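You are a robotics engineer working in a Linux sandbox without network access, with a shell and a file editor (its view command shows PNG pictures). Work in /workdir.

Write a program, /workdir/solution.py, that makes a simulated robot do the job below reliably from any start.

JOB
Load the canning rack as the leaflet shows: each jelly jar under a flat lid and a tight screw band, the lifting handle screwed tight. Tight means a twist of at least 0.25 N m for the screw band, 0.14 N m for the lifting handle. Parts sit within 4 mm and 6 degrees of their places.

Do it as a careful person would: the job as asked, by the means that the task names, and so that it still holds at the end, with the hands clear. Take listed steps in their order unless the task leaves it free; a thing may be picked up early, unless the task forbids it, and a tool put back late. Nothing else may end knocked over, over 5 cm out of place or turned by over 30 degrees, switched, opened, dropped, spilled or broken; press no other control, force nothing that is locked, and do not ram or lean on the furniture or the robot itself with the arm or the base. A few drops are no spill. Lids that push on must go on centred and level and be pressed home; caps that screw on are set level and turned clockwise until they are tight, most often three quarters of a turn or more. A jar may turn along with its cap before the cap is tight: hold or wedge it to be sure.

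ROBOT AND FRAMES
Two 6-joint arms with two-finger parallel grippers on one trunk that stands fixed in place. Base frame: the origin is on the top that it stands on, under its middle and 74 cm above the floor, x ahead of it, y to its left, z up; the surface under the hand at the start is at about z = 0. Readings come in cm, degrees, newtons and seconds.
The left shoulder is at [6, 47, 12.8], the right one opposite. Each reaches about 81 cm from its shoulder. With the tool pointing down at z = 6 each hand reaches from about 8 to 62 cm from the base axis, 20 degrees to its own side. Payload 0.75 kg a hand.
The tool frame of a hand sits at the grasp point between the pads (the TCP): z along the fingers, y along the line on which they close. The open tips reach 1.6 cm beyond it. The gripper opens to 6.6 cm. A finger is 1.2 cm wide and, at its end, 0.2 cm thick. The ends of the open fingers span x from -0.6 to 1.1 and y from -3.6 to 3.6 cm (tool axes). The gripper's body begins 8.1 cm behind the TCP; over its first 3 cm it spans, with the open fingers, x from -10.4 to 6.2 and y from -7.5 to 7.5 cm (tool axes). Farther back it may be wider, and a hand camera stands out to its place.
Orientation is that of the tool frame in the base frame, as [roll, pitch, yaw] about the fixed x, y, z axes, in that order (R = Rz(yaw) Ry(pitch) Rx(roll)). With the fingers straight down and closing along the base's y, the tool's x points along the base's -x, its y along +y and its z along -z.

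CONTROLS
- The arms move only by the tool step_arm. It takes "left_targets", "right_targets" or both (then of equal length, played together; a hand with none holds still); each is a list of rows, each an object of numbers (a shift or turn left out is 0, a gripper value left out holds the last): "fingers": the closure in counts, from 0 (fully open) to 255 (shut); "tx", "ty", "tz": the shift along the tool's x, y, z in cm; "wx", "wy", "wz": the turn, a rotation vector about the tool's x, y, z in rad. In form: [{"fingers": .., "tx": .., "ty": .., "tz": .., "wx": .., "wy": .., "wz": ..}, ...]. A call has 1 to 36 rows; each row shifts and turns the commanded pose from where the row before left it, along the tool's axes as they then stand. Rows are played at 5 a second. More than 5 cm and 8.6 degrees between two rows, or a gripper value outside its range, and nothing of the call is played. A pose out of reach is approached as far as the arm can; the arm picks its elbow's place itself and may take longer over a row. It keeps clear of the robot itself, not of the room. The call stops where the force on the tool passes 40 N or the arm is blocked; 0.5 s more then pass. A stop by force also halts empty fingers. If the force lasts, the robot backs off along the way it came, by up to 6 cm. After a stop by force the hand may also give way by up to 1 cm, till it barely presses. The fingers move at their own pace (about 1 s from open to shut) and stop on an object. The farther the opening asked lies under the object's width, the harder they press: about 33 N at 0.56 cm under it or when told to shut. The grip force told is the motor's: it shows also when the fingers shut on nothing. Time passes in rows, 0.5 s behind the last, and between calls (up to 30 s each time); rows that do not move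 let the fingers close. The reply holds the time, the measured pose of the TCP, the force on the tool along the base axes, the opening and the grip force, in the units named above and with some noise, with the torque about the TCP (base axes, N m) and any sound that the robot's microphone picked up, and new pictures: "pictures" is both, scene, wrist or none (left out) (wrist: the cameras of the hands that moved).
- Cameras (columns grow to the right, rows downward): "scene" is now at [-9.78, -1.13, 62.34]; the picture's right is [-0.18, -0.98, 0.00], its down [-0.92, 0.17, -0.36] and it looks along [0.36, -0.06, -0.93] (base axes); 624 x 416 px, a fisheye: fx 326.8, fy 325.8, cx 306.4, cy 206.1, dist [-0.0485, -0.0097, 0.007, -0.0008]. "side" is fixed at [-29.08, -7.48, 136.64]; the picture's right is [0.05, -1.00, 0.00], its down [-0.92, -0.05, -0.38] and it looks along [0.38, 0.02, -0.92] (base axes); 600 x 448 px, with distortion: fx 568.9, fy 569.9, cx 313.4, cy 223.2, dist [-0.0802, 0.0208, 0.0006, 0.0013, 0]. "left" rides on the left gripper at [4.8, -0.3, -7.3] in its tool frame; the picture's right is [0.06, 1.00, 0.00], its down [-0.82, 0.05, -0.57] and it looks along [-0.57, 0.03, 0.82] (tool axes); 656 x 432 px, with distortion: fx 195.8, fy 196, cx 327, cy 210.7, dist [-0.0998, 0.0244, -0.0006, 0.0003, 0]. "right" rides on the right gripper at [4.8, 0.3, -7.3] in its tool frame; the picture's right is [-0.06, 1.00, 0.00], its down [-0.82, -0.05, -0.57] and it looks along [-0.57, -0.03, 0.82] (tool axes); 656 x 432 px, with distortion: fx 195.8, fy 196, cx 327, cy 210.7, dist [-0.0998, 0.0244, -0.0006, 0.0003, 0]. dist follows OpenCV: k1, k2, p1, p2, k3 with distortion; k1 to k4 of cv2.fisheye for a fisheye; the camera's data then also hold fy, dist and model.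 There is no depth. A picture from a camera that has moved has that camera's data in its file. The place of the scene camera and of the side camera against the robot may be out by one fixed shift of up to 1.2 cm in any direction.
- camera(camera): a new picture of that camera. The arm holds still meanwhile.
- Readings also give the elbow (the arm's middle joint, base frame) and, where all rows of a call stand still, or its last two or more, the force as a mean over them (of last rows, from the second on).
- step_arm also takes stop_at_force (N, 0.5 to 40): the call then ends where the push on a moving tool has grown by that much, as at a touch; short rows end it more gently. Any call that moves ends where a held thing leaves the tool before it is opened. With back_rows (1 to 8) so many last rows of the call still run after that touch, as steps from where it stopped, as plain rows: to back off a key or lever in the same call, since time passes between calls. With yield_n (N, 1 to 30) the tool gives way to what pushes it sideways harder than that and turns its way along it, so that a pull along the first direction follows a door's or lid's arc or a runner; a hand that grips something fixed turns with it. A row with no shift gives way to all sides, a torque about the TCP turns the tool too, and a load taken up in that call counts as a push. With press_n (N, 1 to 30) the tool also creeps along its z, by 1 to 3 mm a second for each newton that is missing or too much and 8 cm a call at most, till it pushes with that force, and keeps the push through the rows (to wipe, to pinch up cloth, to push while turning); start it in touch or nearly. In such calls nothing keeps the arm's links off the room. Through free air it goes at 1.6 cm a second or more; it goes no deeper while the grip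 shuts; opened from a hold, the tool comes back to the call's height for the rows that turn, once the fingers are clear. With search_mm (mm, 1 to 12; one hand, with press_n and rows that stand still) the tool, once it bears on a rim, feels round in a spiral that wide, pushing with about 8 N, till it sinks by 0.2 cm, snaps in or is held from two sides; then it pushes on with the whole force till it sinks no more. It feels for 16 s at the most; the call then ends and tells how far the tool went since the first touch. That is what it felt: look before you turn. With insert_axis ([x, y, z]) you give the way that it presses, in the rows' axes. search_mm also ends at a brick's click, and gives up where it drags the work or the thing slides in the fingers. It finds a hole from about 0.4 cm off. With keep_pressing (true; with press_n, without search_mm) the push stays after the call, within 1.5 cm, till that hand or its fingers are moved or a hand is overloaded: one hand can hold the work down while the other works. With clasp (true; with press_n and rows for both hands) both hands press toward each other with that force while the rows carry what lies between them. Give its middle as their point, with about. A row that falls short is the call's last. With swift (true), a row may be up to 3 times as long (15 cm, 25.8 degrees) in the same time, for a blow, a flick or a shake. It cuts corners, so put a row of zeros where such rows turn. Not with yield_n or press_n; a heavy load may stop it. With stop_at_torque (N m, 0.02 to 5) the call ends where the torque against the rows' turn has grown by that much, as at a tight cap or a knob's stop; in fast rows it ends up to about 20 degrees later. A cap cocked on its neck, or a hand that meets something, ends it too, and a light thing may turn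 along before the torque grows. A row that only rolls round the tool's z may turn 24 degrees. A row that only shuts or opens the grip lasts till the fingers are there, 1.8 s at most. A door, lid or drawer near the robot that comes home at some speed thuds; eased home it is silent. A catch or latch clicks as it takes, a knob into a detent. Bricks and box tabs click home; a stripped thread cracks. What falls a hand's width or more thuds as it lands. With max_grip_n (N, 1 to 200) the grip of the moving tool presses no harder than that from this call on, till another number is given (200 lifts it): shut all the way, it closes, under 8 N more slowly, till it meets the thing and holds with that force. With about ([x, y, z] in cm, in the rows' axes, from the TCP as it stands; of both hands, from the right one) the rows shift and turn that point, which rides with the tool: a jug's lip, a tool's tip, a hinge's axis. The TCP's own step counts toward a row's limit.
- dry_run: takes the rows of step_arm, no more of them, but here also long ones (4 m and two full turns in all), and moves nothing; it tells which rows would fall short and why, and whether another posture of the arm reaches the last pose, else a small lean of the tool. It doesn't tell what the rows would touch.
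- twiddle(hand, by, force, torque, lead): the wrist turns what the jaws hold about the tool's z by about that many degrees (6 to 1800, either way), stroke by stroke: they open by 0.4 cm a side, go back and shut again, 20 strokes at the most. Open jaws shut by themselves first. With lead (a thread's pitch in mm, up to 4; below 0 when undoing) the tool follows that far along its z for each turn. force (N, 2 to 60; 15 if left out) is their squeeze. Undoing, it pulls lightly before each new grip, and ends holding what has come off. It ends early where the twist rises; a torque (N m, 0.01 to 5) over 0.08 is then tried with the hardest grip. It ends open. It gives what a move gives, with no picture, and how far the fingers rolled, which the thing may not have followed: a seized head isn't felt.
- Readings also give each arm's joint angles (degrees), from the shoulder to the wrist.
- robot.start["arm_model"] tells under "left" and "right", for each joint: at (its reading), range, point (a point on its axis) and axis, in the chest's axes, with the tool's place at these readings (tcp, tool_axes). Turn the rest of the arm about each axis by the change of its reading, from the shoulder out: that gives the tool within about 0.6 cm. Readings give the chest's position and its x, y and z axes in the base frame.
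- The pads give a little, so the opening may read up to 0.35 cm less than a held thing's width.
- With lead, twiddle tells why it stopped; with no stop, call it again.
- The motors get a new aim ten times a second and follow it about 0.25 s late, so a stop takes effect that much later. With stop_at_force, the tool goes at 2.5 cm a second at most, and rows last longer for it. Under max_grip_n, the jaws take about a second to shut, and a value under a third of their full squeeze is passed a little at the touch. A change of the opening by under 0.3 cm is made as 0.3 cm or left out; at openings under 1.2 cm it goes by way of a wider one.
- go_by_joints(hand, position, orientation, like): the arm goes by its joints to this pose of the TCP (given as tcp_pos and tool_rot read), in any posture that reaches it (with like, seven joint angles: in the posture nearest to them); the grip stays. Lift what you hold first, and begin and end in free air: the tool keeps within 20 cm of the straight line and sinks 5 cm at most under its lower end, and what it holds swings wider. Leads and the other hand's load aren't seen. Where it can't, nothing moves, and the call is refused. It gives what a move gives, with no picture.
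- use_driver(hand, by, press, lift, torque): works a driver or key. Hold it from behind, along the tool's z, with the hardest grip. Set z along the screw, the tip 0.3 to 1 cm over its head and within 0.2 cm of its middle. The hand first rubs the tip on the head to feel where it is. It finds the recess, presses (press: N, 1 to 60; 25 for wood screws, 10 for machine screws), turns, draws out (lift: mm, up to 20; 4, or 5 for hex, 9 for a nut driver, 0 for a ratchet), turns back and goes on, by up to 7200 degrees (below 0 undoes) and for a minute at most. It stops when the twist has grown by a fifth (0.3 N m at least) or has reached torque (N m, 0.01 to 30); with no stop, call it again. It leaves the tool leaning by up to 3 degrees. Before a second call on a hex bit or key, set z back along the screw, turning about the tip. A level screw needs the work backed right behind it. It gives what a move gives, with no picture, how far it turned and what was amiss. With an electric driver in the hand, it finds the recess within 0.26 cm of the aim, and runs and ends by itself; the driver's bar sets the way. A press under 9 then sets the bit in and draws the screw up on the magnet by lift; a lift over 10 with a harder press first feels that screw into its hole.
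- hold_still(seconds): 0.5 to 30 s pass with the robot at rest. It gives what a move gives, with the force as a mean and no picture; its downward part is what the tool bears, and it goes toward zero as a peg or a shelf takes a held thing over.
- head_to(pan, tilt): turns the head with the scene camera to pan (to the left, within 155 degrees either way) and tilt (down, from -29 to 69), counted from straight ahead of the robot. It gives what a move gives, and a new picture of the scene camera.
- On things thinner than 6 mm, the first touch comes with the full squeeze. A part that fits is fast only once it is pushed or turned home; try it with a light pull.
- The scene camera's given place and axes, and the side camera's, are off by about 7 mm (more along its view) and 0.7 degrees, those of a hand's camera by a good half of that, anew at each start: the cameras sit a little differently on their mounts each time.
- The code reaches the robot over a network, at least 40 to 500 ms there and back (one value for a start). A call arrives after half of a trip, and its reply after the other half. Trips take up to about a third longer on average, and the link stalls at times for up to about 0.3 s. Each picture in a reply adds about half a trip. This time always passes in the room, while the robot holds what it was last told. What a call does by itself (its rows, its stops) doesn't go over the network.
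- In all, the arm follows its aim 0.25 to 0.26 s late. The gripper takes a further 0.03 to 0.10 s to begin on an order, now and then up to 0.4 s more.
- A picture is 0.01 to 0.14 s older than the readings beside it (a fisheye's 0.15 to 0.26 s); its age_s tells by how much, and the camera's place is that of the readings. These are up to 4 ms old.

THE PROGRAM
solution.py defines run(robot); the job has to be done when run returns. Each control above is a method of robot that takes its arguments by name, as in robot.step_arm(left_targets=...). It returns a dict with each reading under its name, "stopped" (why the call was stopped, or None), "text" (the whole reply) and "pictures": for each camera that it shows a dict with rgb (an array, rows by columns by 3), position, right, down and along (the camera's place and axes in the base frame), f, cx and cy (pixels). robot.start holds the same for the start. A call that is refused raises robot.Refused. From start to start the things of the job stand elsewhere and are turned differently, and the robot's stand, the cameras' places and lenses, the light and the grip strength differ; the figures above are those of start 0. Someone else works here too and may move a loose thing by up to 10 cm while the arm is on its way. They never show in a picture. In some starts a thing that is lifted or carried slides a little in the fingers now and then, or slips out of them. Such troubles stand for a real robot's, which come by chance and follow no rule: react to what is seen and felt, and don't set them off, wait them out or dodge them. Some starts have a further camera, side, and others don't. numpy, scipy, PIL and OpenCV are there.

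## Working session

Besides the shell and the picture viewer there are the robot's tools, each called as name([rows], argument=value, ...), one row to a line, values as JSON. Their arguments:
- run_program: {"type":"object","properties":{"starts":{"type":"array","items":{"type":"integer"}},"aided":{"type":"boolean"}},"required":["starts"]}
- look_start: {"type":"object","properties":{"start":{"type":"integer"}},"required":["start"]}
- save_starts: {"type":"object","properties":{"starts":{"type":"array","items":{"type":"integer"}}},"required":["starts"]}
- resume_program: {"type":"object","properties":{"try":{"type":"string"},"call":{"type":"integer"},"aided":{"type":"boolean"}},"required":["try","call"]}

Start 0 reads:
time: 0.0
left_tcp_pos: [28.99, 0.66, 20.96]
left_tool_rot: [179.2, -0.4, 180.0]
left_force: [0.3, -0.3, 0.2]
left_moment: [-0.02, -0.03, -0.03]
left_opening: 6.59
left_gripper_force: 0.1
left_joint angles: [63.6, 38.2, 0.0, 35.9, 0.1, 106.8, 63.5]
left_elbow: [16.31, 26.2, 32.69]
right_tcp_pos: [41.2, -36.76, 25.6]
right_tool_rot: [-179.7, -0.6, -179.9]
right_force: [-0.3, 0.1, -1.5]
right_moment: [0.01, -0.07, -0.01]
right_opening: 6.59
right_gripper_force: 0.1
right_joint angles: [16.2, 2.0, 0.0, 82.2, -0.1, 96.5, 16.0]
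right_elbow: [12.7, -44.97, 42.58]
chest position: [-0.0, 0.01, 12.8]
chest axes: [[1.0, 0.0004, 0.0], [-0.0004, 1.0, 0.0], [0.0, 0.0, 1.0]]
head pan, tilt: [-10.3, 68.8]
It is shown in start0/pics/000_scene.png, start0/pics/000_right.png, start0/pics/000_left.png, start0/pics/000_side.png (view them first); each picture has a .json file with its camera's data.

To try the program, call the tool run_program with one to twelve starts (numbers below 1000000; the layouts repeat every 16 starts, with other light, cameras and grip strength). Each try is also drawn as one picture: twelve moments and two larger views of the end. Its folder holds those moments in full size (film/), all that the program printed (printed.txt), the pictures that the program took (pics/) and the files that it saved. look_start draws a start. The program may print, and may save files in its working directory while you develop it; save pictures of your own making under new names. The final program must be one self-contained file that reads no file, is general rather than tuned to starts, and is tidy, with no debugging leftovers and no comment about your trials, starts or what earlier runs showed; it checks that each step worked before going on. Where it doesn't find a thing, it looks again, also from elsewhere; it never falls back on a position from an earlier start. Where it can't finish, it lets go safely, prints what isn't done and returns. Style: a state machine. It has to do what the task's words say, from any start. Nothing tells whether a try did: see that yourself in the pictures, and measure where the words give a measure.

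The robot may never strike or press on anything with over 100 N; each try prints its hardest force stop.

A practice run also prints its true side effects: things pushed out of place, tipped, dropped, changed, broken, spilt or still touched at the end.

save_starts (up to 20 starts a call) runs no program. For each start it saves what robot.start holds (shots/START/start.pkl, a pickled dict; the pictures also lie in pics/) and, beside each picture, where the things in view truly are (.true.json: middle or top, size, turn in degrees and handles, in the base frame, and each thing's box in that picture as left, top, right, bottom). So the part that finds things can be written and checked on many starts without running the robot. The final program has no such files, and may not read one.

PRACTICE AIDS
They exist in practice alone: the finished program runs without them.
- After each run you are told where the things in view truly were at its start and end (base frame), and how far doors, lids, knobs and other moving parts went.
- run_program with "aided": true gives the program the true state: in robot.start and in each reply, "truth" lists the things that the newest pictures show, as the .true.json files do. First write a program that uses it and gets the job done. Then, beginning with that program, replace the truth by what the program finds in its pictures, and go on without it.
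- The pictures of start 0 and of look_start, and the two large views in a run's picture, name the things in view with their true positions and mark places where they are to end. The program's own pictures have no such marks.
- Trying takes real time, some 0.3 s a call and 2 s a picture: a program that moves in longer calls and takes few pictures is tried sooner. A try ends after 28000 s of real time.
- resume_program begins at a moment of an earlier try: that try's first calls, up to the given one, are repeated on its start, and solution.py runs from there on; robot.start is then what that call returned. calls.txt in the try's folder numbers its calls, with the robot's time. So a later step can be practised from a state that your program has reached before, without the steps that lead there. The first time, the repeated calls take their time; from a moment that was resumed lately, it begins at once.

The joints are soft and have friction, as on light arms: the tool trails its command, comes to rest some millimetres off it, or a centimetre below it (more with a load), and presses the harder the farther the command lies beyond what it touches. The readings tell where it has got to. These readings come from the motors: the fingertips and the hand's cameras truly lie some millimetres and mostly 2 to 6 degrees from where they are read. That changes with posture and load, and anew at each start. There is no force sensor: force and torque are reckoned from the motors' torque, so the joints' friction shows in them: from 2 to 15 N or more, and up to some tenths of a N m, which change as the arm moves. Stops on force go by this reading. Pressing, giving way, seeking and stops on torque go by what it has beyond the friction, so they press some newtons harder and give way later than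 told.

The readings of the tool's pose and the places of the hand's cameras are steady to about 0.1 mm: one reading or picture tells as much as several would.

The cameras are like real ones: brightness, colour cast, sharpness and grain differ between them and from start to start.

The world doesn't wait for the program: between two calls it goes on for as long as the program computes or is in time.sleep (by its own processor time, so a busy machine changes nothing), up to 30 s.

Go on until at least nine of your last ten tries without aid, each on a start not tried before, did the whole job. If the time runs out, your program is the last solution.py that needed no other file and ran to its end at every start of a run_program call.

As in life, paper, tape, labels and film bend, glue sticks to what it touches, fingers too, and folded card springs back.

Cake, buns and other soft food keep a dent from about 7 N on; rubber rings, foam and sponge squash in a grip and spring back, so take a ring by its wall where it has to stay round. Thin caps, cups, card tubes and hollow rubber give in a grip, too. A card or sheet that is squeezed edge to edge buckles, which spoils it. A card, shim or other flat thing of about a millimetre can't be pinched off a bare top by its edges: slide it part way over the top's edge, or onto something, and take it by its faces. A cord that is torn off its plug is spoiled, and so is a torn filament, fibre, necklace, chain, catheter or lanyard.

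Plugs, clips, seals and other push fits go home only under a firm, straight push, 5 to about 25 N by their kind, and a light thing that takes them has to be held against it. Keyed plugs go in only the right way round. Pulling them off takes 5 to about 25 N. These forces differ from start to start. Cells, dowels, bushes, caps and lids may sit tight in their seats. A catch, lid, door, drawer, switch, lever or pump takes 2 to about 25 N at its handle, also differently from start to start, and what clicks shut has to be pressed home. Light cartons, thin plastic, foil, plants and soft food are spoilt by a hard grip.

```bash
cd /workdir; ls -laR . | head -60; cat start0/pics/*.json; nproc; free -g; python3 -V
```

```text
.:
total 16
drwxr-xr-x  4 agent agent 4096 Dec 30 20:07 .
drwxr-xr-x 22 root  root  4096 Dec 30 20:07 ..
drwxr-xr-x  2 agent agent 4096 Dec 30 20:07 pics
drwxr-xr-x  3 agent agent 4096 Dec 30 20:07 start0

./pics:
total 8
drwxr-xr-x 2 agent agent 4096 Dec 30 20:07 .
drwxr-xr-x 4 agent agent 4096 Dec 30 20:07 ..

./start0:
total 12
drwxr-xr-x 3 agent agent 4096 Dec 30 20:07 .
drwxr-xr-x 4 agent agent 4096 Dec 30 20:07 ..
drwxr-xr-x 2 agent agent 4096 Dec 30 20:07 pics

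./start0/pics:
total 1636
drwxr-xr-x 2 agent agent   4096 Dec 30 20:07 .
drwxr-xr-x 3 agent agent   4096 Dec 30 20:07 ..
-rw-r--r-- 1 agent agent    273 Jan  1  1970 000_left.json
-rw-r--r-- 1 agent agent 435598 Jan  1  1970 000_left.png
-rw-r--r-- 1 agent agent    276 Jan  1  1970 000_right.json
-rw-r--r-- 1 agent agent 356414 Jan  1  1970 000_right.png
-rw-r--r-- 1 agent agent    271 Jan  1  1970 000_scene.json
-rw-r--r-- 1 agent agent 397886 Jan  1  1970 000_scene.png
-rw-r--r-- 1 agent agent    272 Jan  1  1970 000_side.json
-rw-r--r-- 1 agent agent 448141 Jan  1  1970 000_side.png
{"position": [24.34, 0.28, 28.36], "right": [-0.0594, 0.9981, 0.0147], "down": [0.8218, 0.0405, 0.5684], "along": [0.5667, 0.0458, -0.8227], "f": 195.8, "cx": 327.0, "cy": 210.7, "fy": 196.0, "dist": [-0.0998, 0.0244, -0.0006, 0.0003, 0], "model": "radial", "age_s": 0.044}{"position": [36.56, -36.51, 33.0], "right": [0.0573, 0.9984, -0.0052], "down": [0.8241, -0.0443, 0.5647], "along": [0.5636, -0.0366, -0.8252], "f": 195.8, "cx": 327.0, "cy": 210.7, "fy": 196.0, "dist": [-0.0998, 0.0244, -0.0006, 0.0003, 0], "model": "radial", "age_s": 0.024}{"position": [-9.78, -1.13, 62.34], "right": [-0.1783, -0.984, 0.0], "down": [-0.9171, 0.1661, -0.3624], "along": [0.3566, -0.0646, -0.932], "f": 326.8, "cx": 306.4, "cy": 206.1, "fy": 325.8, "dist": [-0.0485, -0.0097, 0.007, -0.0008], "model": "fisheye", "age_s": 0.221}{"position": [-29.08, -7.48, 136.64], "right": [0.0497, -0.9988, 0.0], "down": [-0.9232, -0.046, -0.3815], "along": [0.381, 0.019, -0.9244], "f": 568.9, "cx": 313.4, "cy": 223.2, "fy": 569.9, "dist": [-0.0802, 0.0208, 0.0006, 0.0013, 0], "model": "radial", "age_s": 0.041}2
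               total        used        free      shared  buff/cache   available
Mem:               3           0           3           0           0           3
Swap:              0           0           0
Python 3.13.15
```

View /workdir/start0/pics/000_scene.png

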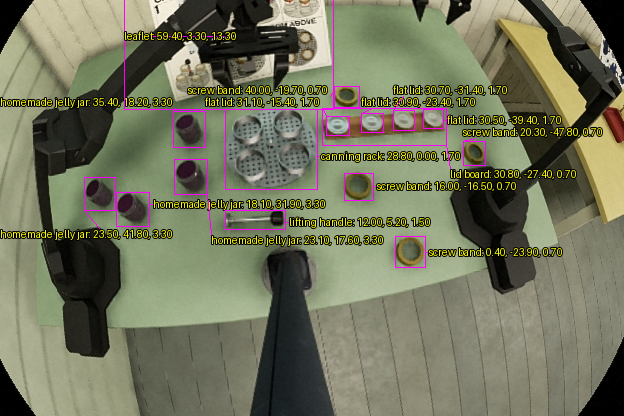

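View /workdir/start0/pics/000_right.png

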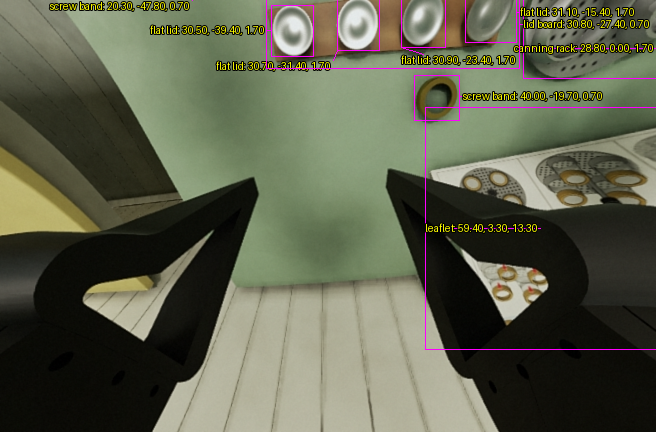

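View /workdir/start0/pics/000_left.png

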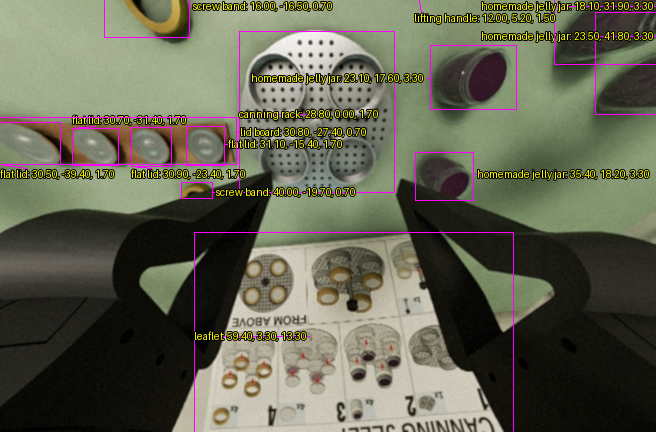

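View /workdir/start0/pics/000_side.png

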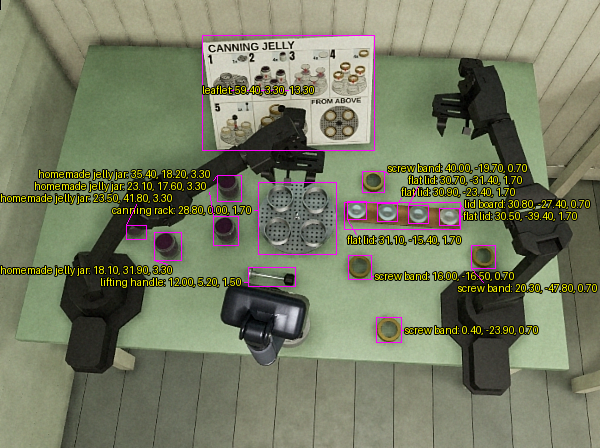

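save_starts(starts=[0,1,2,3,4,5,6,7,8,9,10,11,12,13,14,15])

```text
shots/0: start.pkl, pics/000_scene.true.json, pics/000_right.true.json, pics/000_left.true.json, pics/000_side.true.json
shots/1: start.pkl, pics/000_scene.true.json, pics/000_right.true.json, pics/000_left.true.json, pics/000_side.true.json
shots/2: start.pkl, pics/000_scene.true.json, pics/000_right.true.json, pics/000_left.true.json, pics/000_side.true.json
shots/3: start.pkl, pics/000_scene.true.json, pics/000_right.true.json, pics/000_left.true.json, pics/000_side.true.json
shots/4: start.pkl, pics/000_scene.true.json, pics/000_right.true.json, pics/000_left.true.json, pics/000_side.true.json
shots/5: start.pkl, pics/000_scene.true.json, pics/000_right.true.json, pics/000_left.true.json, pics/000_side.true.json
shots/6: start.pkl, pics/000_scene.true.json, pics/000_right.true.json, pics/000_left.true.json, pics/000_side.true.json
shots/7: start.pkl, pics/000_scene.true.json, pics/000_right.true.json, pics/000_left.true.json, pics/000_side.true.json
shots/8: start.pkl, pics/000_scene.true.json, pics/000_right.true.json, pics/000_left.true.json, pics/000_side.true.json
shots/9: start.pkl, pics/000_scene.true.json, pics/000_right.true.json, pics/000_left.true.json, pics/000_side.true.json
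shots/10: start.pkl, pics/000_scene.true.json, pics/000_right.true.json, pics/000_left.true.json, pics/000_side.true.json
shots/11: start.pkl, pics/000_scene.true.json, pics/000_right.true.json, pics/000_left.true.json, pics/000_side.true.json
shots/12: start.pkl, pics/000_scene.true.json, pics/000_right.true.json, pics/000_left.true.json, pics/000_side.true.json
shots/13: start.pkl, pics/000_scene.true.json, pics/000_right.true.json, pics/000_left.true.json, pics/000_side.true.json
shots/14: start.pkl, pics/000_scene.true.json, pics/000_right.true.json, pics/000_left.true.json, pics/000_side.true.json
shots/15: start.pkl, pics/000_scene.true.json, pics/000_right.true.json, pics/000_left.true.json, pics/000_side.true.json
```

look_start(start=1)

```text
time: 0.0
left_tcp_pos: [37.59, 18.45, 21.14]
left_tool_rot: [179.4, -0.6, 180.0]
left_force: [-0.5, -0.1, 1.5]
left_moment: [0.02, -0.05, -0.01]
left_opening: 6.59
left_gripper_force: 0.0
left_joint angles: [42.1, 13.7, 0.0, 75.1, 0.0, 92.0, 42.1]
left_elbow: [15.61, 38.3, 40.5]
right_tcp_pos: [32.54, -14.11, 24.8]
right_tool_rot: [-179.5, -0.4, -180.0]
right_force: [0.1, -0.3, -0.3]
right_moment: [0.0, -0.01, 0.01]
right_opening: 6.59
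right_gripper_force: 0.0
right_joint angles: [51.1, 13.5, 0.0, 68.5, 0.0, 98.7, 51.0]
right_elbow: [14.02, -36.99, 40.59]
chest position: [-0.01, -0.01, 12.8]
chest axes: [[1.0, 0.0, 0.0], [0.0, 1.0, 0.0], [0.0, 0.0, 1.0]]
head pan, tilt: [-6.6, 68.8]
pictures: runs/002_start1/pics/000_scene.png, runs/002_start1/pics/000_right.png, runs/002_start1/pics/000_left.png, runs/002_start1/pics/000_side.png
```

```bash
cd /workdir; ls -R shots/0 runs; cat shots/0/pics/000_scene.true.json; python3 -c "
import pickle
d=pickle.load(open('shots/0/start.pkl','rb'))
for k,v in d.items():
    if k=='pictures':
        for c,p in v.items(): print(c,{a:(b if a!='rgb' else b.shape) for a,b in p.items()})
    else: print(k,':',v)
"; pip list 2>/dev/null
```

```text
runs:
002_start1

runs/002_start1:
pics

runs/002_start1/pics:
000_left.json
000_left.png
000_right.json
000_right.png
000_scene.json
000_scene.png
000_side.json
000_side.png

shots/0:
pics
start.pkl

shots/0/pics:
000_left.json
000_left.png
000_left.true.json
000_right.json
000_right.png
000_right.true.json
000_scene.json
000_scene.png
000_scene.true.json
000_side.json
000_side.png
000_side.true.json
{"time_s": 0.0, "things": [{"name": "canning rack", "centre": [28.8, 0.0, 1.7], "size": [20.2, 20.2, 3.4], "yaw": -90.0, "tilt": 0, "foot_top_z": [0.0, 3.4], "box": [225, 109, 317, 189]}, {"name": "homemade jelly jar", "centre": [23.5, 41.8, 3.3], "size": [5.6, 5.6, 6.6], "yaw": 177.0, "tilt": 0, "foot_top_z": [0.0, 6.6], "box": [84, 177, 115, 210]}, {"name": "flat lid", "centre": [31.1, -15.4, 1.7], "size": [5.0, 5.0, 0.5], "yaw": -91.0, "tilt": 0, "foot_top_z": [1.5, 1.9], "box": [326, 116, 349, 135]}, {"name": "homemade jelly jar", "centre": [18.1, 31.9, 3.3], "size": [5.6, 5.6, 6.6], "yaw": 58.0, "tilt": 0, "foot_top_z": [0.0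, 6.6], "box": [116, 192, 149, 226]}, {"name": "flat lid", "centre": [30.9, -23.4, 1.7], "size": [5.0, 5.0, 0.5], "yaw": -91.0, "tilt": 0, "foot_top_z": [1.5, 1.9], "box": [361, 113, 383, 132]}, {"name": "homemade jelly jar", "centre": [23.1, 17.6, 3.3], "size": [5.6, 5.6, 6.6], "yaw": -145.0, "tilt": 0, "foot_top_z": [0.0, 6.6], "box": [174, 159, 207, 194]}, {"name": "flat lid", "centre": [30.7, -31.4, 1.7], "size": [5.0, 5.0, 0.5], "yaw": -91.0, "tilt": 0, "foot_top_z": [1.5, 1.9], "box": [393, 110, 414, 130]}, {"name": "homemade jelly jar", "centre": [35.4, 18.2, 3.3], "size": [5.6, 5.6, 6.6], "yaw": 0.0, "tilt": 0, "foot_top_z": [0.0, 6.6], "box": [173, 111, 205, 147]}, {"name": "flat lid", "centre": [30.5, -39.4, 1.7], "size": [5.0, 5.0, 0.5], "yaw": -91.0, "tilt": 0, "foot_top_z": [1.5, 1.9], "box": [423, 109, 443, 128]}, {"name": "screw band", "centre": [40.0, -19.7, 0.7], "size": [5.7, 5.7, 1.5], "yaw": 70.0, "tilt": 0, "foot_top_z": [0.0, 1.5], "box": [334, 86, 359, 107]}, {"name": "screw band", "centre": [0.4, -23.9, 0.7], "size": [5.7, 5.7, 1.5], "yaw": -41.0, "tilt": 0, "foot_top_z": [0.0, 1.5], "box": [395, 236, 425, 267]}, {"name": "screw band", "centre": [16.0, -16.5, 0.7], "size": [5.7, 5.7, 1.5], "yaw": -64.0, "tilt": 0, "foot_top_z": [0.0, 1.5], "box": [344, 173, 373, 200]}, {"name": "screw band", "centre": [20.3, -47.8, 0.7], "size": [5.7, 5.7, 1.5], "yaw": 54.0, "tilt": 0, "foot_top_z": [0.0, 1.5], "box": [463, 141, 485, 165]}, {"name": "lifting handle", "centre": [12.0, 5.2, 1.5], "size": [3.0, 3.0, 11.3], "yaw": -96.0, "tilt": 90, "foot_top_z": [0.0, 3.0], "box": [225, 210, 285, 229]}, {"name": "lid board", "centre": [30.8, -27.4, 0.7], "size": [30.0, 5.6, 1.4], "yaw": -91.0, "tilt": 0, "foot_top_z": [0.0, 1.5], "box": [322, 108, 446, 145]}, {"name":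 "leaflet", "centre": [59.4, 3.3, 13.3], "size": [42.0, 19.3, 26.5], "yaw": -84.0, "tilt": 0, "foot_top_z": [0.0, 26.5], "box": [124, -40, 333, 109]}]}stopped : None
text : time: 0.0
left_tcp_pos: [28.99, 0.66, 20.96]
left_tool_rot: [179.2, -0.4, 180.0]
left_force: [0.3, -0.3, 0.2]
left_moment: [-0.02, -0.03, -0.03]
left_opening: 6.59
left_gripper_force: 0.1
left_joint angles: [63.6, 38.2, 0.0, 35.9, 0.1, 106.8, 63.5]
left_elbow: [16.31, 26.2, 32.69]
right_tcp_pos: [41.2, -36.76, 25.6]
right_tool_rot: [-179.7, -0.6, -179.9]
right_force: [-0.3, 0.1, -1.5]
right_moment: [0.01, -0.07, -0.01]
right_opening: 6.59
right_gripper_force: 0.1
right_joint angles: [16.2, 2.0, 0.0, 82.2, -0.1, 96.5, 16.0]
right_elbow: [12.7, -44.97, 42.58]
chest position: [-0.0, 0.01, 12.8]
chest axes: [[1.0, 0.0004, 0.0], [-0.0004, 1.0, 0.0], [0.0, 0.0, 1.0]]
head pan, tilt: [-10.3, 68.8]
time : 0.0
left_tcp_pos : [28.99, 0.66, 20.96]
left_tool_rot : [179.2, -0.4, 180.0]
left_force : [0.3, -0.3, 0.2]
left_moment : [-0.02, -0.03, -0.03]
left_opening : 6.59
left_gripper_force : 0.1
left_joint angles : [63.6, 38.2, 0.0, 35.9, 0.1, 106.8, 63.5]
left_elbow : [16.31, 26.2, 32.69]
right_tcp_pos : [41.2, -36.76, 25.6]
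right_tool_rot : [-179.7, -0.6, -179.9]
right_force : [-0.3, 0.1, -1.5]
right_moment : [0.01, -0.07, -0.01]
right_opening : 6.59
right_gripper_force : 0.1
right_joint angles : [16.2, 2.0, 0.0, 82.2, -0.1, 96.5, 16.0]
right_elbow : [12.7, -44.97, 42.58]
chest position : [-0.0, 0.01, 12.8]
chest axes : [[1.0, 0.0004, 0.0], [-0.0004, 1.0, 0.0], [0.0, 0.0, 1.0]]
head pan, tilt : [-10.3, 68.8]
scene {'position': array([-9.78, -1.13, 62.34]), 'right': array([-0.1783, -0.984 ,  0.    ]), 'down': array([-0.9171,  0.1661, -0.3624]), 'along': array([ 0.3566, -0.0646, -0.932 ]), 'f': 326.8, 'cx': 306.4, 'cy': 206.1, 'fy': 325.8, 'dist': array([-0.0485, -0.0097,  0.007 , -0.0008]), 'model': 'fisheye', 'age_s': 0.221, 'rgb': (416, 624, 3)}
right {'position': array([ 36.56, -36.51,  33.  ]), 'right': array([ 0.0573,  0.9984, -0.0052]), 'down': array([ 0.8241, -0.0443,  0.5647]), 'along': array([ 0.5636, -0.0366, -0.8252]), 'f': 195.8, 'cx': 327.0, 'cy': 210.7, 'fy': 196.0, 'dist': array([-0.0998,  0.0244, -0.0006,  0.0003,  0.    ]), 'model': 'radial', 'age_s': 0.024, 'rgb': (432, 656, 3)}
left {'position': array([24.34,  0.28, 28.36]), 'right': array([-0.0594,  0.9981,  0.0147]), 'down': array([0.8218, 0.0405, 0.5684]), 'along': array([ 0.5667,  0.0458, -0.8227]), 'f': 195.8, 'cx': 327.0, 'cy': 210.7, 'fy': 196.0, 'dist': array([-0.0998,  0.0244, -0.0006,  0.0003,  0.    ]), 'model': 'radial', 'age_s': 0.044, 'rgb': (432, 656, 3)}
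side {'position': array([-29.08,  -7.48, 136.64]), 'right': array([ 0.0497, -0.9988,  0.    ]), 'down': array([-0.9232, -0.046 , -0.3815]), 'along': array([ 0.381 ,  0.019 , -0.9244]), 'f': 568.9, 'cx': 313.4, 'cy': 223.2, 'fy': 569.9, 'dist': array([-0.0802,  0.0208,  0.0006,  0.0013,  0.    ]), 'model': 'radial', 'age_s': 0.041, 'rgb': (448, 600, 3)}
arm_model : {'left': {'at': [63.6, 38.16, 0.0, 35.91, 0.09, 106.84, 63.53], 'range': [[-175.0, 175.0], [-104.0, 70.0], [0.0, 0.0], [2.0, 178.0], [-175.0, 175.0], [-105.0, 126.0], [-175.0, 175.0]], 'point': [[6.0, 47.0, -4.8], [6.0, 47.0, 0.0], [6.0, 47.0, 0.0], [16.32, 26.2, 19.91], [24.88, 8.98, 25.4], [29.15, 0.37, 28.15], [29.07, 0.51, 17.67]], 'axis': [[0.0, 0.0, -1.0], [0.8957, 0.4447, 0.0], [0.0, 0.0, 0.0], [0.8957, 0.4447, 0.0], [-0.4276, 0.8613, -0.2744], [0.8959, 0.4443, -0.0015], [0.0084, -0.0135, 0.9999]], 'slides': [False, False, False, False, False, False, False], 'tcp': [28.99, 0.64, 8.17], 'tool_axes': [[-1.0, 0.0007, 0.0076], [0.0008, 0.9999, 0.0135], [-0.0076, 0.0135, -0.9999]]}, 'right': {'at': [16.23, 2.02, 0.0, 82.24, -0.09, 96.47, 16.05], 'range': [[-175.0, 175.0], [-104.0, 70.0], [0.0, 0.0], [2.0, 178.0], [-175.0, 175.0], [-105.0, 126.0], [-175.0, 175.0]], 'point': [[6.0, -47.0, -4.8], [6.0, -47.0, 0.0], [6.0, -47.0, 0.0], [12.73, -45.04, 29.77], [31.84, -39.48, 31.77], [41.39, -36.7, 32.77], [41.27, -36.75, 22.3]], 'axis': [[0.0, 0.0, 1.0], [-0.2795, 0.9601, 0.0], [0.0, 0.0, 0.0], [-0.2795, 0.9601, 0.0], [0.9553, 0.2781, 0.1], [-0.2793, 0.9602, -0.0015], [-0.0118, -0.005, -0.9999]], 'slides': [False, False, False, False, False, False, False], 'tcp': [41.16, -36.8, 12.8], 'tool_axes': [[-0.9999, -0.0022, 0.011], [-0.0023, 1.0, -0.005], [-0.011, -0.005, -0.9999]]}}
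```

View /workdir/runs/002_start1/pics/000_side.png

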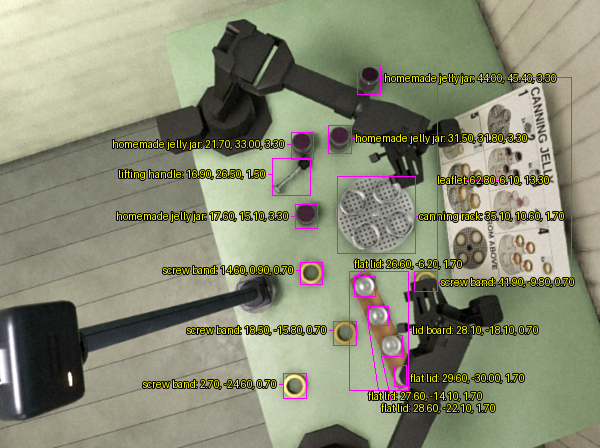

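```bash
cd /workdir; cat > tools_overview.py <<'E'
import pickle, json, glob, cv2, numpy as np
ims=[]
for s in range(16):
    d=pickle.load(open(f'shots/{s}/start.pkl','rb'))
    things={}
    for f in glob.glob(f'shots/{s}/pics/*.true.json'):
        for t in json.load(open(f))['things']:
            things[(t['name'],tuple(t['centre']))]=t
    print('START',s,list(d['pictures'].keys()),d['left_tcp_pos'],d['right_tcp_pos'],d['head pan, tilt'],d['chest position'],d['chest axes'][0], d['pictures']['scene']['position'], d['arm_model']['left']['point'][0], d['arm_model']['right']['point'][0])
    by={}
    for (n,c),t in sorted(things.items()):
        by.setdefault(n,[]).append(t)
    for n,l in by.items():
        print('   ',n,l[0]['size'],[(t['centre'][0],t['centre'][1],t['yaw']) for t in l], l[0]['foot_top_z'])
    ims.append(d['pictures']['scene']['rgb'])
    print({c:(p['rgb'].shape,p['f']) for c,p in d['pictures'].items()})
for k in range(2):
    rows=[np.hstack([cv2.resize(i,(624,416)) for i in ims[k*8+r*2:k*8+r*2+2]]) for r in range(4)]
    cv2.imwrite(f'pics/ov{k}.png',np.vstack(rows)[:,:,::-1])
E
python3 tools_overview.py
```

```text
START 0 ['scene', 'right', 'left', 'side'] [28.99, 0.66, 20.96] [41.2, -36.76, 25.6] [-10.3, 68.8] [-0.0, 0.01, 12.8] [1.0, 0.0004, 0.0] [-9.78 -1.13 62.34] [6.0, 47.0, -4.8] [6.0, -47.0, -4.8]
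    canning rack [20.2, 20.2, 3.4] [(28.8, 0.0, -90.0)] [0.0, 3.4]
    flat lid [5.0, 5.0, 0.5] [(30.5, -39.4, -91.0), (30.7, -31.4, -91.0), (30.9, -23.4, -91.0), (31.1, -15.4, -91.0)] [1.5, 1.9]
    homemade jelly jar [5.6, 5.6, 6.6] [(18.1, 31.9, 58.0), (23.1, 17.6, -145.0), (23.5, 41.8, 177.0), (35.4, 18.2, 0.0)] [0.0, 6.6]
    leaflet [42.0, 19.3, 26.5] [(59.4, 3.3, -84.0)] [0.0, 26.5]
    lid board [30.0, 5.6, 1.4] [(30.8, -27.4, -91.0)] [0.0, 1.5]
    lifting handle [3.0, 3.0, 11.3] [(12.0, 5.2, -96.0)] [0.0, 3.0]
    screw band [5.7, 5.7, 1.5] [(0.4, -23.9, -41.0), (16.0, -16.5, -64.0), (20.3, -47.8, 54.0), (40.0, -19.7, 70.0)] [0.0, 1.5]
{'scene': ((416, 624, 3), 326.8), 'right': ((432, 656, 3), 195.8), 'left': ((432, 656, 3), 195.8), 'side': ((448, 600, 3), 568.9)}
START 1 ['scene', 'right', 'left', 'side'] [37.59, 18.45, 21.14] [32.54, -14.11, 24.8] [-6.6, 68.8] [-0.01, -0.01, 12.8] [1.0, 0.0, 0.0] [-9.72 -0.73 62.34] [6.0, 47.0, -4.8] [6.0, -47.0, -4.8]
    canning rack [20.2, 20.2, 3.4] [(35.1, 10.6, 93.0)] [0.0, 3.4]
    flat lid [5.0, 5.0, 0.5] [(26.6, -6.2, -83.0), (27.6, -14.1, -83.0), (28.6, -22.1, -83.0), (29.6, -30.0, -83.0)] [1.5, 1.9]
    homemade jelly jar [5.6, 5.6, 6.6] [(17.6, 15.1, -122.0), (21.7, 33.0, -121.0), (31.5, 31.8, 176.0), (44.0, 45.4, 57.0)] [0.0, 6.6]
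    leaflet [42.0, 19.3, 26.5] [(62.8, 6.1, -103.0)] [0.0, 26.5]
    lid board [30.0, 5.6, 1.4] [(28.1, -18.1, -83.0)] [0.0, 1.5]
    lifting handle [3.0, 3.0, 11.3] [(16.9, 26.5, -63.0)] [-0.2, 3.2]
    screw band [5.7, 5.7, 1.5] [(2.7, -24.6, 47.0), (14.6, 0.9, 115.0), (18.5, -15.8, -13.0), (41.9, -9.8, 74.0)] [0.0, 1.5]
{'scene': ((416, 624, 3), 326.8), 'right': ((432, 656, 3), 195.8), 'left': ((432, 656, 3), 195.8), 'side': ((448, 600, 3), 411.9)}
START 2 ['scene', 'right', 'left', 'side'] [39.55, 47.09, 20.48] [32.71, -49.75, 31.77] [5.1, 58.8] [0.0, 0.01, 12.79] [1.0, 0.0004, 0.0] [-8.18  0.69 63.57] [6.0, 47.0, -4.8] [6.0, -47.0, -4.8]
    canning rack [20.2, 20.2, 3.4] [(31.6, -8.4, -91.0)] [0.0, 3.4]
    flat lid [5.0, 5.0, 0.5] [(30.0, -25.9, -90.0), (30.1, -49.9, -90.0), (30.1, -41.9, -90.0), (30.1, -33.9, -90.0)] [1.5, 1.9]
    homemade jelly jar [5.6, 5.6, 6.6] [(3.9, 9.4, -108.0), (10.3, 32.6, 177.0), (23.4, 24.1, -113.0), (24.5, 7.2, -114.0)] [0.0, 6.6]
    leaflet [42.0, 19.3, 26.5] [(59.1, -22.4, -94.0)] [0.0, 26.5]
    lid board [30.0, 5.6, 1.4] [(30.1, -37.9, -90.0)] [0.0, 1.5]
    lifting handle [3.0, 3.0, 11.3] [(43.3, 17.4, 82.0)] [0.0, 3.0]
    screw band [5.7, 5.7, 1.5] [(3.3, -13.5, -18.0), (20.8, -24.3, -79.0), (21.7, -39.3, -5.0), (38.3, -57.9, 81.0)] [0.0, 1.5]
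{'scene': ((416, 624, 3), 326.8), 'right': ((432, 656, 3), 195.8), 'left': ((432, 656, 3), 195.8), 'side': ((448, 600, 3), 490.3)}
START 3 ['scene', 'right', 'left', 'side'] [32.96, 13.02, 23.4] [31.95, -15.37, 21.2] [-4.9, 46.1] [-0.0, -0.01, 12.8] [1.0, 0.0004, 0.0] [-6.59 -0.8  65.49] [6.0, 47.0, -4.8] [6.0, -47.0, -4.8]
    canning rack [20.2, 20.2, 3.4] [(30.6, 1.9, -78.0)] [0.0, 3.4]
    flat lid [5.0, 5.0, 0.5] [(28.2, -15.5, -88.0), (28.5, -23.5, -88.0), (28.7, -31.5, -88.0), (28.9, -39.5, -88.0)] [1.5, 1.9]
    homemade jelly jar [5.6, 5.6, 6.6] [(12.2, 15.8, 10.0), (19.4, 37.9, 17.0), (21.7, 20.5, -50.0), (39.1, 28.8, 115.0)] [0.0, 6.6]
    leaflet [42.0, 19.3, 26.5] [(60.9, 4.0, -99.0)] [0.0, 26.5]
    lid board [30.0, 5.6, 1.4] [(28.6, -27.5, -88.0)] [0.0, 1.5]
    lifting handle [3.0, 3.0, 11.3] [(14.2, 30.5, 174.0)] [0.0, 3.0]
    screw band [5.7, 5.7, 1.5] [(10.6, -0.9, -11.0), (16.8, -33.7, -102.0), (17.7, -18.0, 162.0), (43.1, -30.9, -29.0)] [0.0, 1.5]
{'scene': ((416, 624, 3), 326.8), 'right': ((432, 656, 3), 195.8), 'left': ((432, 656, 3), 195.8), 'side': ((448, 600, 3), 473.3)}
START 4 ['scene', 'right', 'left', 'side'] [28.99, -0.26, 21.08] [29.5, -38.35, 33.4] [2.1, 55.8] [0.01, -0.0, 12.81] [1.0, 0.0004, 0.0] [-7.75  0.29 63.99] [6.0, 47.0, -4.8] [6.0, -47.0, -4.8]
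    canning rack [20.2, 20.2, 3.4] [(34.2, -10.3, 90.0)] [0.0, 3.4]
    flat lid [5.0, 5.0, 0.5] [(29.6, -25.5, -88.0), (29.9, -33.5, -88.0), (30.2, -41.4, -88.0), (30.5, -49.4, -88.0)] [1.5, 1.9]
    homemade jelly jar [5.6, 5.6, 6.6] [(12.0, 14.6, -106.0), (25.3, 15.4, 119.0), (36.3, 8.2, -175.0), (44.7, 18.9, 107.0)] [0.0, 6.6]
    leaflet [42.0, 19.3, 26.5] [(63.1, -17.2, -96.0)] [0.0, 26.5]
    lid board [30.0, 5.6, 1.4] [(30.0, -37.5, -88.0)] [0.0, 1.5]
    lifting handle [3.0, 3.0, 11.3] [(17.9, 31.5, -32.0)] [0.0, 3.0]
    screw band [5.7, 5.7, 1.5] [(16.0, -58.0, -10.0), (19.8, -42.2, 122.0), (21.1, -32.5, -118.0), (47.7, -50.7, -126.0)] [0.0, 1.5]
{'scene': ((416, 624, 3), 326.8), 'right': ((432, 656, 3), 195.8), 'left': ((432, 656, 3), 195.8), 'side': ((448, 600, 3), 527.9)}
START 5 ['scene', 'right', 'left', 'side'] [34.93, 6.11, 23.65] [39.61, -47.07, 23.58] [12.2, 68.8] [0.02, 0.01, 12.8] [1.0, 0.0, 0.0] [-9.82  1.34 62.34] [6.0, 47.0, -4.8] [6.0, -47.0, -4.8]
    canning rack [20.2, 20.2, 3.4] [(26.2, 10.5, 95.0)] [0.0, 3.4]
    flat lid [5.0, 5.0, 0.5] [(25.8, -31.1, -90.0), (25.8, -23.1, -90.0), (25.9, -15.1, -90.0), (26.0, -7.1, -90.0)] [1.5, 1.9]
    homemade jelly jar [5.6, 5.6, 6.6] [(-1.4, 22.3, 111.0), (13.9, 29.5, 13.0), (19.4, 46.4, -68.0), (29.2, 30.1, -105.0)] [0.0, 6.6]
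    leaflet [42.0, 19.3, 26.5] [(53.3, 13.2, -81.0)] [0.0, 26.5]
    lid board [30.0, 5.6, 1.4] [(25.9, -19.1, -90.0)] [0.0, 1.5]
    lifting handle [3.0, 3.0, 11.3] [(26.6, 50.7, 71.0)] [0.0, 3.0]
    screw band [5.7, 5.7, 1.5] [(7.6, -9.5, 103.0), (7.7, -31.8, -153.0), (17.1, -34.4, -86.0), (45.8, -14.7, -177.0)] [0.0, 1.5]
{'scene': ((416, 624, 3), 326.8), 'right': ((432, 656, 3), 195.8), 'left': ((432, 656, 3), 195.8), 'side': ((448, 600, 3), 435.5)}
START 6 ['scene', 'right', 'left', 'side'] [34.72, 7.27, 21.09] [36.33, -20.79, 21.29] [-1.7, 68.8] [-0.0, -0.01, 12.81] [1.0, 0.0004, 0.0] [-9.69 -0.19 62.34] [6.0, 47.0, -4.8] [6.0, -47.0, -4.8]
    canning rack [20.2, 20.2, 3.4] [(31.4, 8.5, 90.0)] [0.0, 3.4]
    flat lid [5.0, 5.0, 0.5] [(29.8, -32.7, -93.0), (30.1, -24.7, -93.0), (30.5, -16.7, -93.0), (30.9, -8.7, -93.0)] [1.5, 1.9]
    homemade jelly jar [5.6, 5.6, 6.6] [(10.3, 9.3, -176.0), (16.6, 34.5, 76.0), (22.4, 49.3, -176.0), (34.6, 38.2, 22.0)] [0.0, 6.6]
    leaflet [42.0, 19.3, 26.5] [(56.7, 14.5, -88.0)] [0.0, 26.5]
    lid board [30.0, 5.6, 1.4] [(30.3, -20.7, -93.0)] [0.0, 1.5]
    lifting handle [3.0, 3.0, 11.3] [(21.4, 25.2, -33.0)] [0.0, 3.0]
    screw band [5.7, 5.7, 1.5] [(7.2, -16.6, -3.0), (9.3, -28.9, 116.0), (10.5, -1.5, -163.0), (46.4, -14.5, -48.0)] [0.0, 1.5]
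{'scene': ((416, 624, 3), 326.8), 'right': ((432, 656, 3), 195.8), 'left': ((432, 656, 3), 195.8), 'side': ((448, 600, 3), 558.1)}
START 7 ['scene', 'right', 'left', 'side'] [34.78, 6.83, 21.0] [30.27, -18.35, 25.0] [2.3, 58.3] [0.01, 0.01, 12.81] [1.0, 0.0004, 0.0] [-8.09  0.32 63.64] [6.0, 47.0, -4.8] [6.0, -47.0, -4.8]
    canning rack [20.2, 20.2, 3.4] [(28.8, 0.0, -90.0)] [0.0, 3.4]
    flat lid [5.0, 5.0, 0.5] [(30.6, -19.2, -89.0), (30.8, -27.2, -89.0), (30.9, -35.2, -89.0), (31.0, -43.2, -89.0)] [1.5, 1.9]
    homemade jelly jar [5.6, 5.6, 6.6] [(23.5, 18.5, 86.0), (29.0, 42.3, -153.0), (39.4, 18.2, -94.0), (51.4, 23.7, -120.0)] [0.0, 6.6]
    leaflet [42.0, 19.3, 26.5] [(58.8, -10.9, -80.0)] [0.0, 26.5]
    lid board [30.0, 5.6, 1.4] [(30.8, -31.2, -89.0)] [0.0, 1.5]
    lifting handle [3.0, 3.0, 11.3] [(30.5, 26.0, 164.0)] [0.0, 3.0]
    screw band [5.7, 5.7, 1.5] [(4.6, -11.8, 123.0), (6.0, -28.0, 103.0), (19.2, -25.8, 82.0), (21.3, -17.6, -85.0)] [0.0, 1.5]
{'scene': ((416, 624, 3), 326.8), 'right': ((432, 656, 3), 195.8), 'left': ((432, 656, 3), 195.8), 'side': ((448, 600, 3), 568.9)}
START 8 ['scene', 'right', 'left', 'side'] [34.68, 23.47, 23.49] [34.99, -5.69, 23.59] [7.0, 68.8] [0.0, -0.0, 12.78] [1.0, 0.0, 0.0] [-9.73  0.77 62.34] [6.0, 47.0, -4.8] [6.0, -47.0, -4.8]
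    canning rack [20.2, 20.2, 3.4] [(28.8, 10.0, -90.0)] [0.0, 3.4]
    flat lid [5.0, 5.0, 0.5] [(28.3, -6.1, -83.0), (29.4, -14.0, -83.0), (30.4, -21.9, -83.0), (31.4, -29.9, -83.0)] [1.5, 1.9]
    homemade jelly jar [5.6, 5.6, 6.6] [(20.0, 52.3, -74.0), (29.9, 39.0, 82.0), (30.2, 28.2, -153.0), (40.0, 37.1, 69.0)] [0.0, 6.6]
    leaflet [42.0, 19.3, 26.5] [(56.5, 8.8, -91.0)] [0.0, 26.5]
    lid board [30.0, 5.6, 1.4] [(29.9, -18.0, -83.0)] [0.0, 1.5]
    lifting handle [3.0, 3.0, 11.3] [(36.8, 50.3, -109.0)] [0.0, 3.0]
    screw band [5.7, 5.7, 1.5] [(13.6, 20.5, -161.0), (14.0, -21.7, -56.0), (33.6, -39.8, 156.0), (42.5, -29.9, 91.0)] [0.0, 1.5]
{'scene': ((416, 624, 3), 326.8), 'right': ((432, 656, 3), 195.8), 'left': ((432, 656, 3), 195.8), 'side': ((448, 600, 3), 568.9)}
START 9 ['scene', 'right', 'left', 'side'] [29.79, 19.18, 27.78] [27.68, -8.61, 27.35] [30.5, 68.8] [-0.0, 0.01, 12.79] [1.0, 0.0004, 0.0] [-10.55   3.21  62.34] [6.0, 47.0, -4.8] [6.0, -47.0, -4.8]
    canning rack [20.2, 20.2, 3.4] [(27.4, 10.6, -87.0)] [0.0, 3.4]
    flat lid [5.0, 5.0, 0.5] [(35.8, -8.4, -69.0), (38.6, -15.9, -69.0), (41.5, -23.4, -69.0), (44.3, -30.8, -69.0)] [1.5, 1.9]
    homemade jelly jar [5.6, 5.6, 6.6] [(19.0, 31.8, 58.0), (19.9, 56.4, 96.0), (23.9, 42.8, 51.0), (35.8, 29.4, -27.0)] [0.0, 6.6]
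    leaflet [42.0, 19.3, 26.5] [(62.6, 9.3, -81.0)] [0.0, 26.5]
    lid board [30.0, 5.6, 1.4] [(40.0, -19.6, -69.0)] [0.0, 1.5]
    lifting handle [3.0, 3.0, 11.3] [(43.5, 41.6, -130.0)] [0.0, 3.0]
    screw band [5.7, 5.7, 1.5] [(11.8, -22.1, 41.0), (14.3, -7.3, 55.0), (22.9, -32.3, -48.0), (24.8, -18.3, -78.0)] [0.0, 1.5]
{'scene': ((416, 624, 3), 326.8), 'right': ((432, 656, 3), 195.8), 'left': ((432, 656, 3), 195.8), 'side': ((448, 600, 3), 528.1)}
START 10 ['scene', 'right', 'left', 'side'] [33.89, 10.21, 23.35] [35.58, -22.06, 23.43] [-0.6, 54.2] [-0.0, 0.01, 12.81] [1.0, 0.0004, 0.0] [-7.52 -0.1  64.23] [6.0, 47.0, -4.8] [6.0, -47.0, -4.8]
    canning rack [20.2, 20.2, 3.4] [(31.9, 11.1, -91.0)] [0.0, 3.4]
    flat lid [5.0, 5.0, 0.5] [(31.1, -6.7, -73.0), (33.4, -14.4, -73.0), (35.8, -22.0, -73.0), (38.1, -29.7, -73.0)] [1.5, 1.9]
    homemade jelly jar [5.6, 5.6, 6.6] [(12.6, 1.5, 72.0), (24.0, 59.3, -161.0), (27.9, 46.2, 48.0), (28.0, 31.0, -89.0)] [0.0, 6.6]
    leaflet [42.0, 19.3, 26.5] [(63.4, 10.6, -70.0)] [0.0, 26.5]
    lid board [30.0, 5.6, 1.4] [(34.6, -18.2, -73.0)] [0.0, 1.5]
    lifting handle [3.0, 3.0, 11.3] [(13.9, 9.7, -177.0)] [0.0, 3.0]
    screw band [5.7, 5.7, 1.5] [(4.7, -23.6, 51.0), (14.0, -22.9, -99.0), (20.8, -9.0, 155.0), (22.3, -31.0, -177.0)] [0.0, 1.5]
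{'scene': ((416, 624, 3), 326.8), 'right': ((432, 656, 3), 195.8), 'left': ((432, 656, 3), 195.8), 'side': ((448, 600, 3), 494.4)}
START 11 ['scene', 'right', 'left', 'side'] [29.04, -0.24, 20.94] [35.75, -46.83, 25.96] [8.5, 54.0] [-0.02, -0.01, 12.8] [1.0, 0.0, 0.0] [-7.6   1.25 64.25] [6.0, 47.0, -4.8] [6.0, -47.0, -4.8]
    canning rack [20.2, 20.2, 3.4] [(28.4, -5.4, -90.0)] [0.0, 3.4]
    flat lid [5.0, 5.0, 0.5] [(30.8, -21.4, -86.0), (31.3, -29.4, -86.0), (31.9, -37.4, -86.0), (32.4, -45.4, -86.0)] [1.5, 1.9]
    homemade jelly jar [5.6, 5.6, 6.6] [(9.1, 18.7, 39.0), (22.1, 38.9, 11.0), (26.8, 23.1, 25.0), (38.4, 15.0, -8.0)] [0.0, 6.6]
    leaflet [42.0, 19.3, 26.5] [(60.9, 3.1, -107.0)] [0.0, 26.5]
    lid board [30.0, 5.6, 1.4] [(31.6, -33.4, -86.0)] [0.0, 1.5]
    lifting handle [3.0, 3.0, 11.3] [(15.2, -2.8, -78.0)] [0.0, 3.0]
    screw band [5.7, 5.7, 1.5] [(13.7, -34.6, 5.0), (16.4, -22.8, 154.0), (22.9, -38.6, 102.0), (41.6, -30.0, 107.0)] [0.0, 1.5]
{'scene': ((416, 624, 3), 326.8), 'right': ((432, 656, 3), 195.8), 'left': ((432, 656, 3), 195.8), 'side': ((448, 600, 3), 447.1)}
START 12 ['scene', 'right', 'left', 'side'] [28.97, -1.13, 20.89] [37.54, -39.86, 29.17] [-26.4, 68.8] [-0.0, -0.01, 12.79] [1.0, 0.0004, 0.0] [-10.33  -2.81  62.34] [6.0, 47.0, -4.8] [6.0, -47.0, -4.8]
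    canning rack [20.2, 20.2, 3.4] [(25.9, -8.9, -93.0)] [0.0, 3.4]
    flat lid [5.0, 5.0, 0.5] [(22.0, -52.5, -93.0), (22.4, -44.5, -93.0), (22.7, -36.5, -93.0), (23.1, -28.5, -93.0)] [1.5, 1.9]
    homemade jelly jar [5.6, 5.6, 6.6] [(-0.3, 23.2, -145.0), (24.2, 8.0, -163.0), (38.1, 15.5, -118.0), (41.4, 29.9, -175.0)] [0.0, 6.6]
    leaflet [42.0, 19.3, 26.5] [(56.7, -6.8, -84.0)] [0.0, 26.5]
    lid board [30.0, 5.6, 1.4] [(22.6, -40.5, -93.0)] [0.0, 1.5]
    lifting handle [3.0, 3.0, 11.3] [(25.2, 20.6, 154.0)] [0.0, 3.0]
    screw band [5.7, 5.7, 1.5] [(6.5, -29.3, -167.0), (7.4, -10.4, -7.0), (15.3, 7.0, 95.0), (39.3, -31.4, 66.0)] [0.0, 1.5]
{'scene': ((416, 624, 3), 326.8), 'right': ((432, 656, 3), 195.8), 'left': ((432, 656, 3), 195.8), 'side': ((448, 600, 3), 522.8)}
START 13 ['scene', 'right', 'left', 'side'] [35.38, 2.63, 20.93] [40.65, -37.08, 24.48] [7.2, 65.9] [-0.01, 0.02, 12.78] [1.0, 0.0, 0.0] [-9.27  0.85 62.66] [6.0, 47.0, -4.8] [6.0, -47.0, -4.8]
    canning rack [20.2, 20.2, 3.4] [(29.4, -5.5, -83.0)] [0.0, 3.4]
    flat lid [5.0, 5.0, 0.5] [(24.9, -21.7, -87.0), (25.3, -29.7, -87.0), (25.7, -37.7, -87.0), (26.0, -45.7, -87.0)] [1.5, 1.9]
    homemade jelly jar [5.6, 5.6, 6.6] [(10.3, -5.4, 93.0), (10.4, 21.8, -104.0), (32.2, 37.5, -166.0), (37.1, 14.0, 46.0)] [0.0, 6.6]
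    leaflet [42.0, 19.3, 26.5] [(62.5, -14.7, -82.0)] [0.0, 26.5]
    lid board [30.0, 5.6, 1.4] [(25.5, -33.7, -87.0)] [0.0, 1.5]
    lifting handle [3.0, 3.0, 11.3] [(34.8, 25.5, 123.0)] [0.0, 3.0]
    screw band [5.7, 5.7, 1.5] [(2.7, -30.5, 86.0), (7.3, -20.7, -71.0), (37.4, -38.3, -13.0), (39.1, -23.6, 159.0)] [0.0, 1.5]
{'scene': ((416, 624, 3), 326.8), 'right': ((432, 656, 3), 195.8), 'left': ((432, 656, 3), 195.8), 'side': ((448, 600, 3), 386.5)}
START 14 ['scene', 'right', 'left', 'side'] [32.91, 13.22, 26.84] [36.49, -20.53, 21.14] [-11.7, 68.2] [-0.0, 0.0, 12.8] [1.0, 0.0, 0.0] [-9.72 -1.3  62.4 ] [6.0, 47.0, -4.8] [6.0, -47.0, -4.8]
    canning rack [20.2, 20.2, 3.4] [(30.3, 0.5, -88.0)] [0.0, 3.4]
    flat lid [5.0, 5.0, 0.5] [(41.1, -15.1, -83.0), (42.0, -23.0, -83.0), (43.0, -30.9, -83.0), (43.9, -38.9, -83.0)] [1.5, 1.9]
    homemade jelly jar [5.6, 5.6, 6.6] [(24.9, 27.1, -144.0), (25.2, 41.9, 30.0), (33.2, 16.7, 7.0), (39.0, 31.9, 69.0)] [0.0, 6.6]
    leaflet [42.0, 19.3, 26.5] [(61.5, 3.6, -95.0)] [0.0, 26.5]
    lid board [30.0, 5.6, 1.4] [(42.5, -27.0, -83.0)] [0.0, 1.5]
    lifting handle [3.0, 3.0, 11.3] [(3.1, 19.9, -42.0)] [0.0, 3.0]
    screw band [5.7, 5.7, 1.5] [(15.3, 2.5, 95.0), (19.5, -46.1, 178.0), (22.4, -19.8, -92.0), (28.0, -50.4, -178.0)] [0.0, 1.5]
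{'scene': ((416, 624, 3), 326.8), 'right': ((432, 656, 3), 195.8), 'left': ((432, 656, 3), 195.8), 'side': ((448, 600, 3), 467.7)}
START 15 ['scene', 'right', 'left', 'side'] [35.19, 4.14, 20.96] [30.58, -28.59, 30.82] [-23.5, 50.6] [0.01, 0.0, 12.81] [1.0, 0.0, 0.0] [-7.81 -3.56 64.78] [6.0, 47.0, -4.8] [6.0, -47.0, -4.8]
    canning rack [20.2, 20.2, 3.4] [(28.8, 5.0, -90.0)] [0.0, 3.4]
    flat lid [5.0, 5.0, 0.5] [(30.3, -36.7, -91.0), (30.5, -28.7, -91.0), (30.6, -20.7, -91.0), (30.8, -12.7, -91.0)] [1.5, 1.9]
    homemade jelly jar [5.6, 5.6, 6.6] [(10.7, 1.9, -19.0), (14.5, 30.0, 67.0), (19.4, 21.1, 4.0), (38.7, 22.2, -56.0)] [0.0, 6.6]
    leaflet [42.0, 19.3, 26.5] [(57.3, 5.7, -96.0)] [0.0, 26.5]
    lid board [30.0, 5.6, 1.4] [(30.6, -24.7, -91.0)] [0.0, 1.5]
    lifting handle [3.0, 3.0, 11.3] [(34.5, 34.1, 125.0)] [0.0, 3.0]
    screw band [5.7, 5.7, 1.5] [(6.9, -16.5, 104.0), (9.6, -28.3, 100.0), (21.3, -38.8, 32.0), (39.8, -11.9, -132.0)] [0.0, 1.5]
{'scene': ((416, 624, 3), 326.8), 'right': ((432, 656, 3), 195.8), 'left': ((432, 656, 3), 195.8), 'side': ((448, 600, 3), 527.6)}
```

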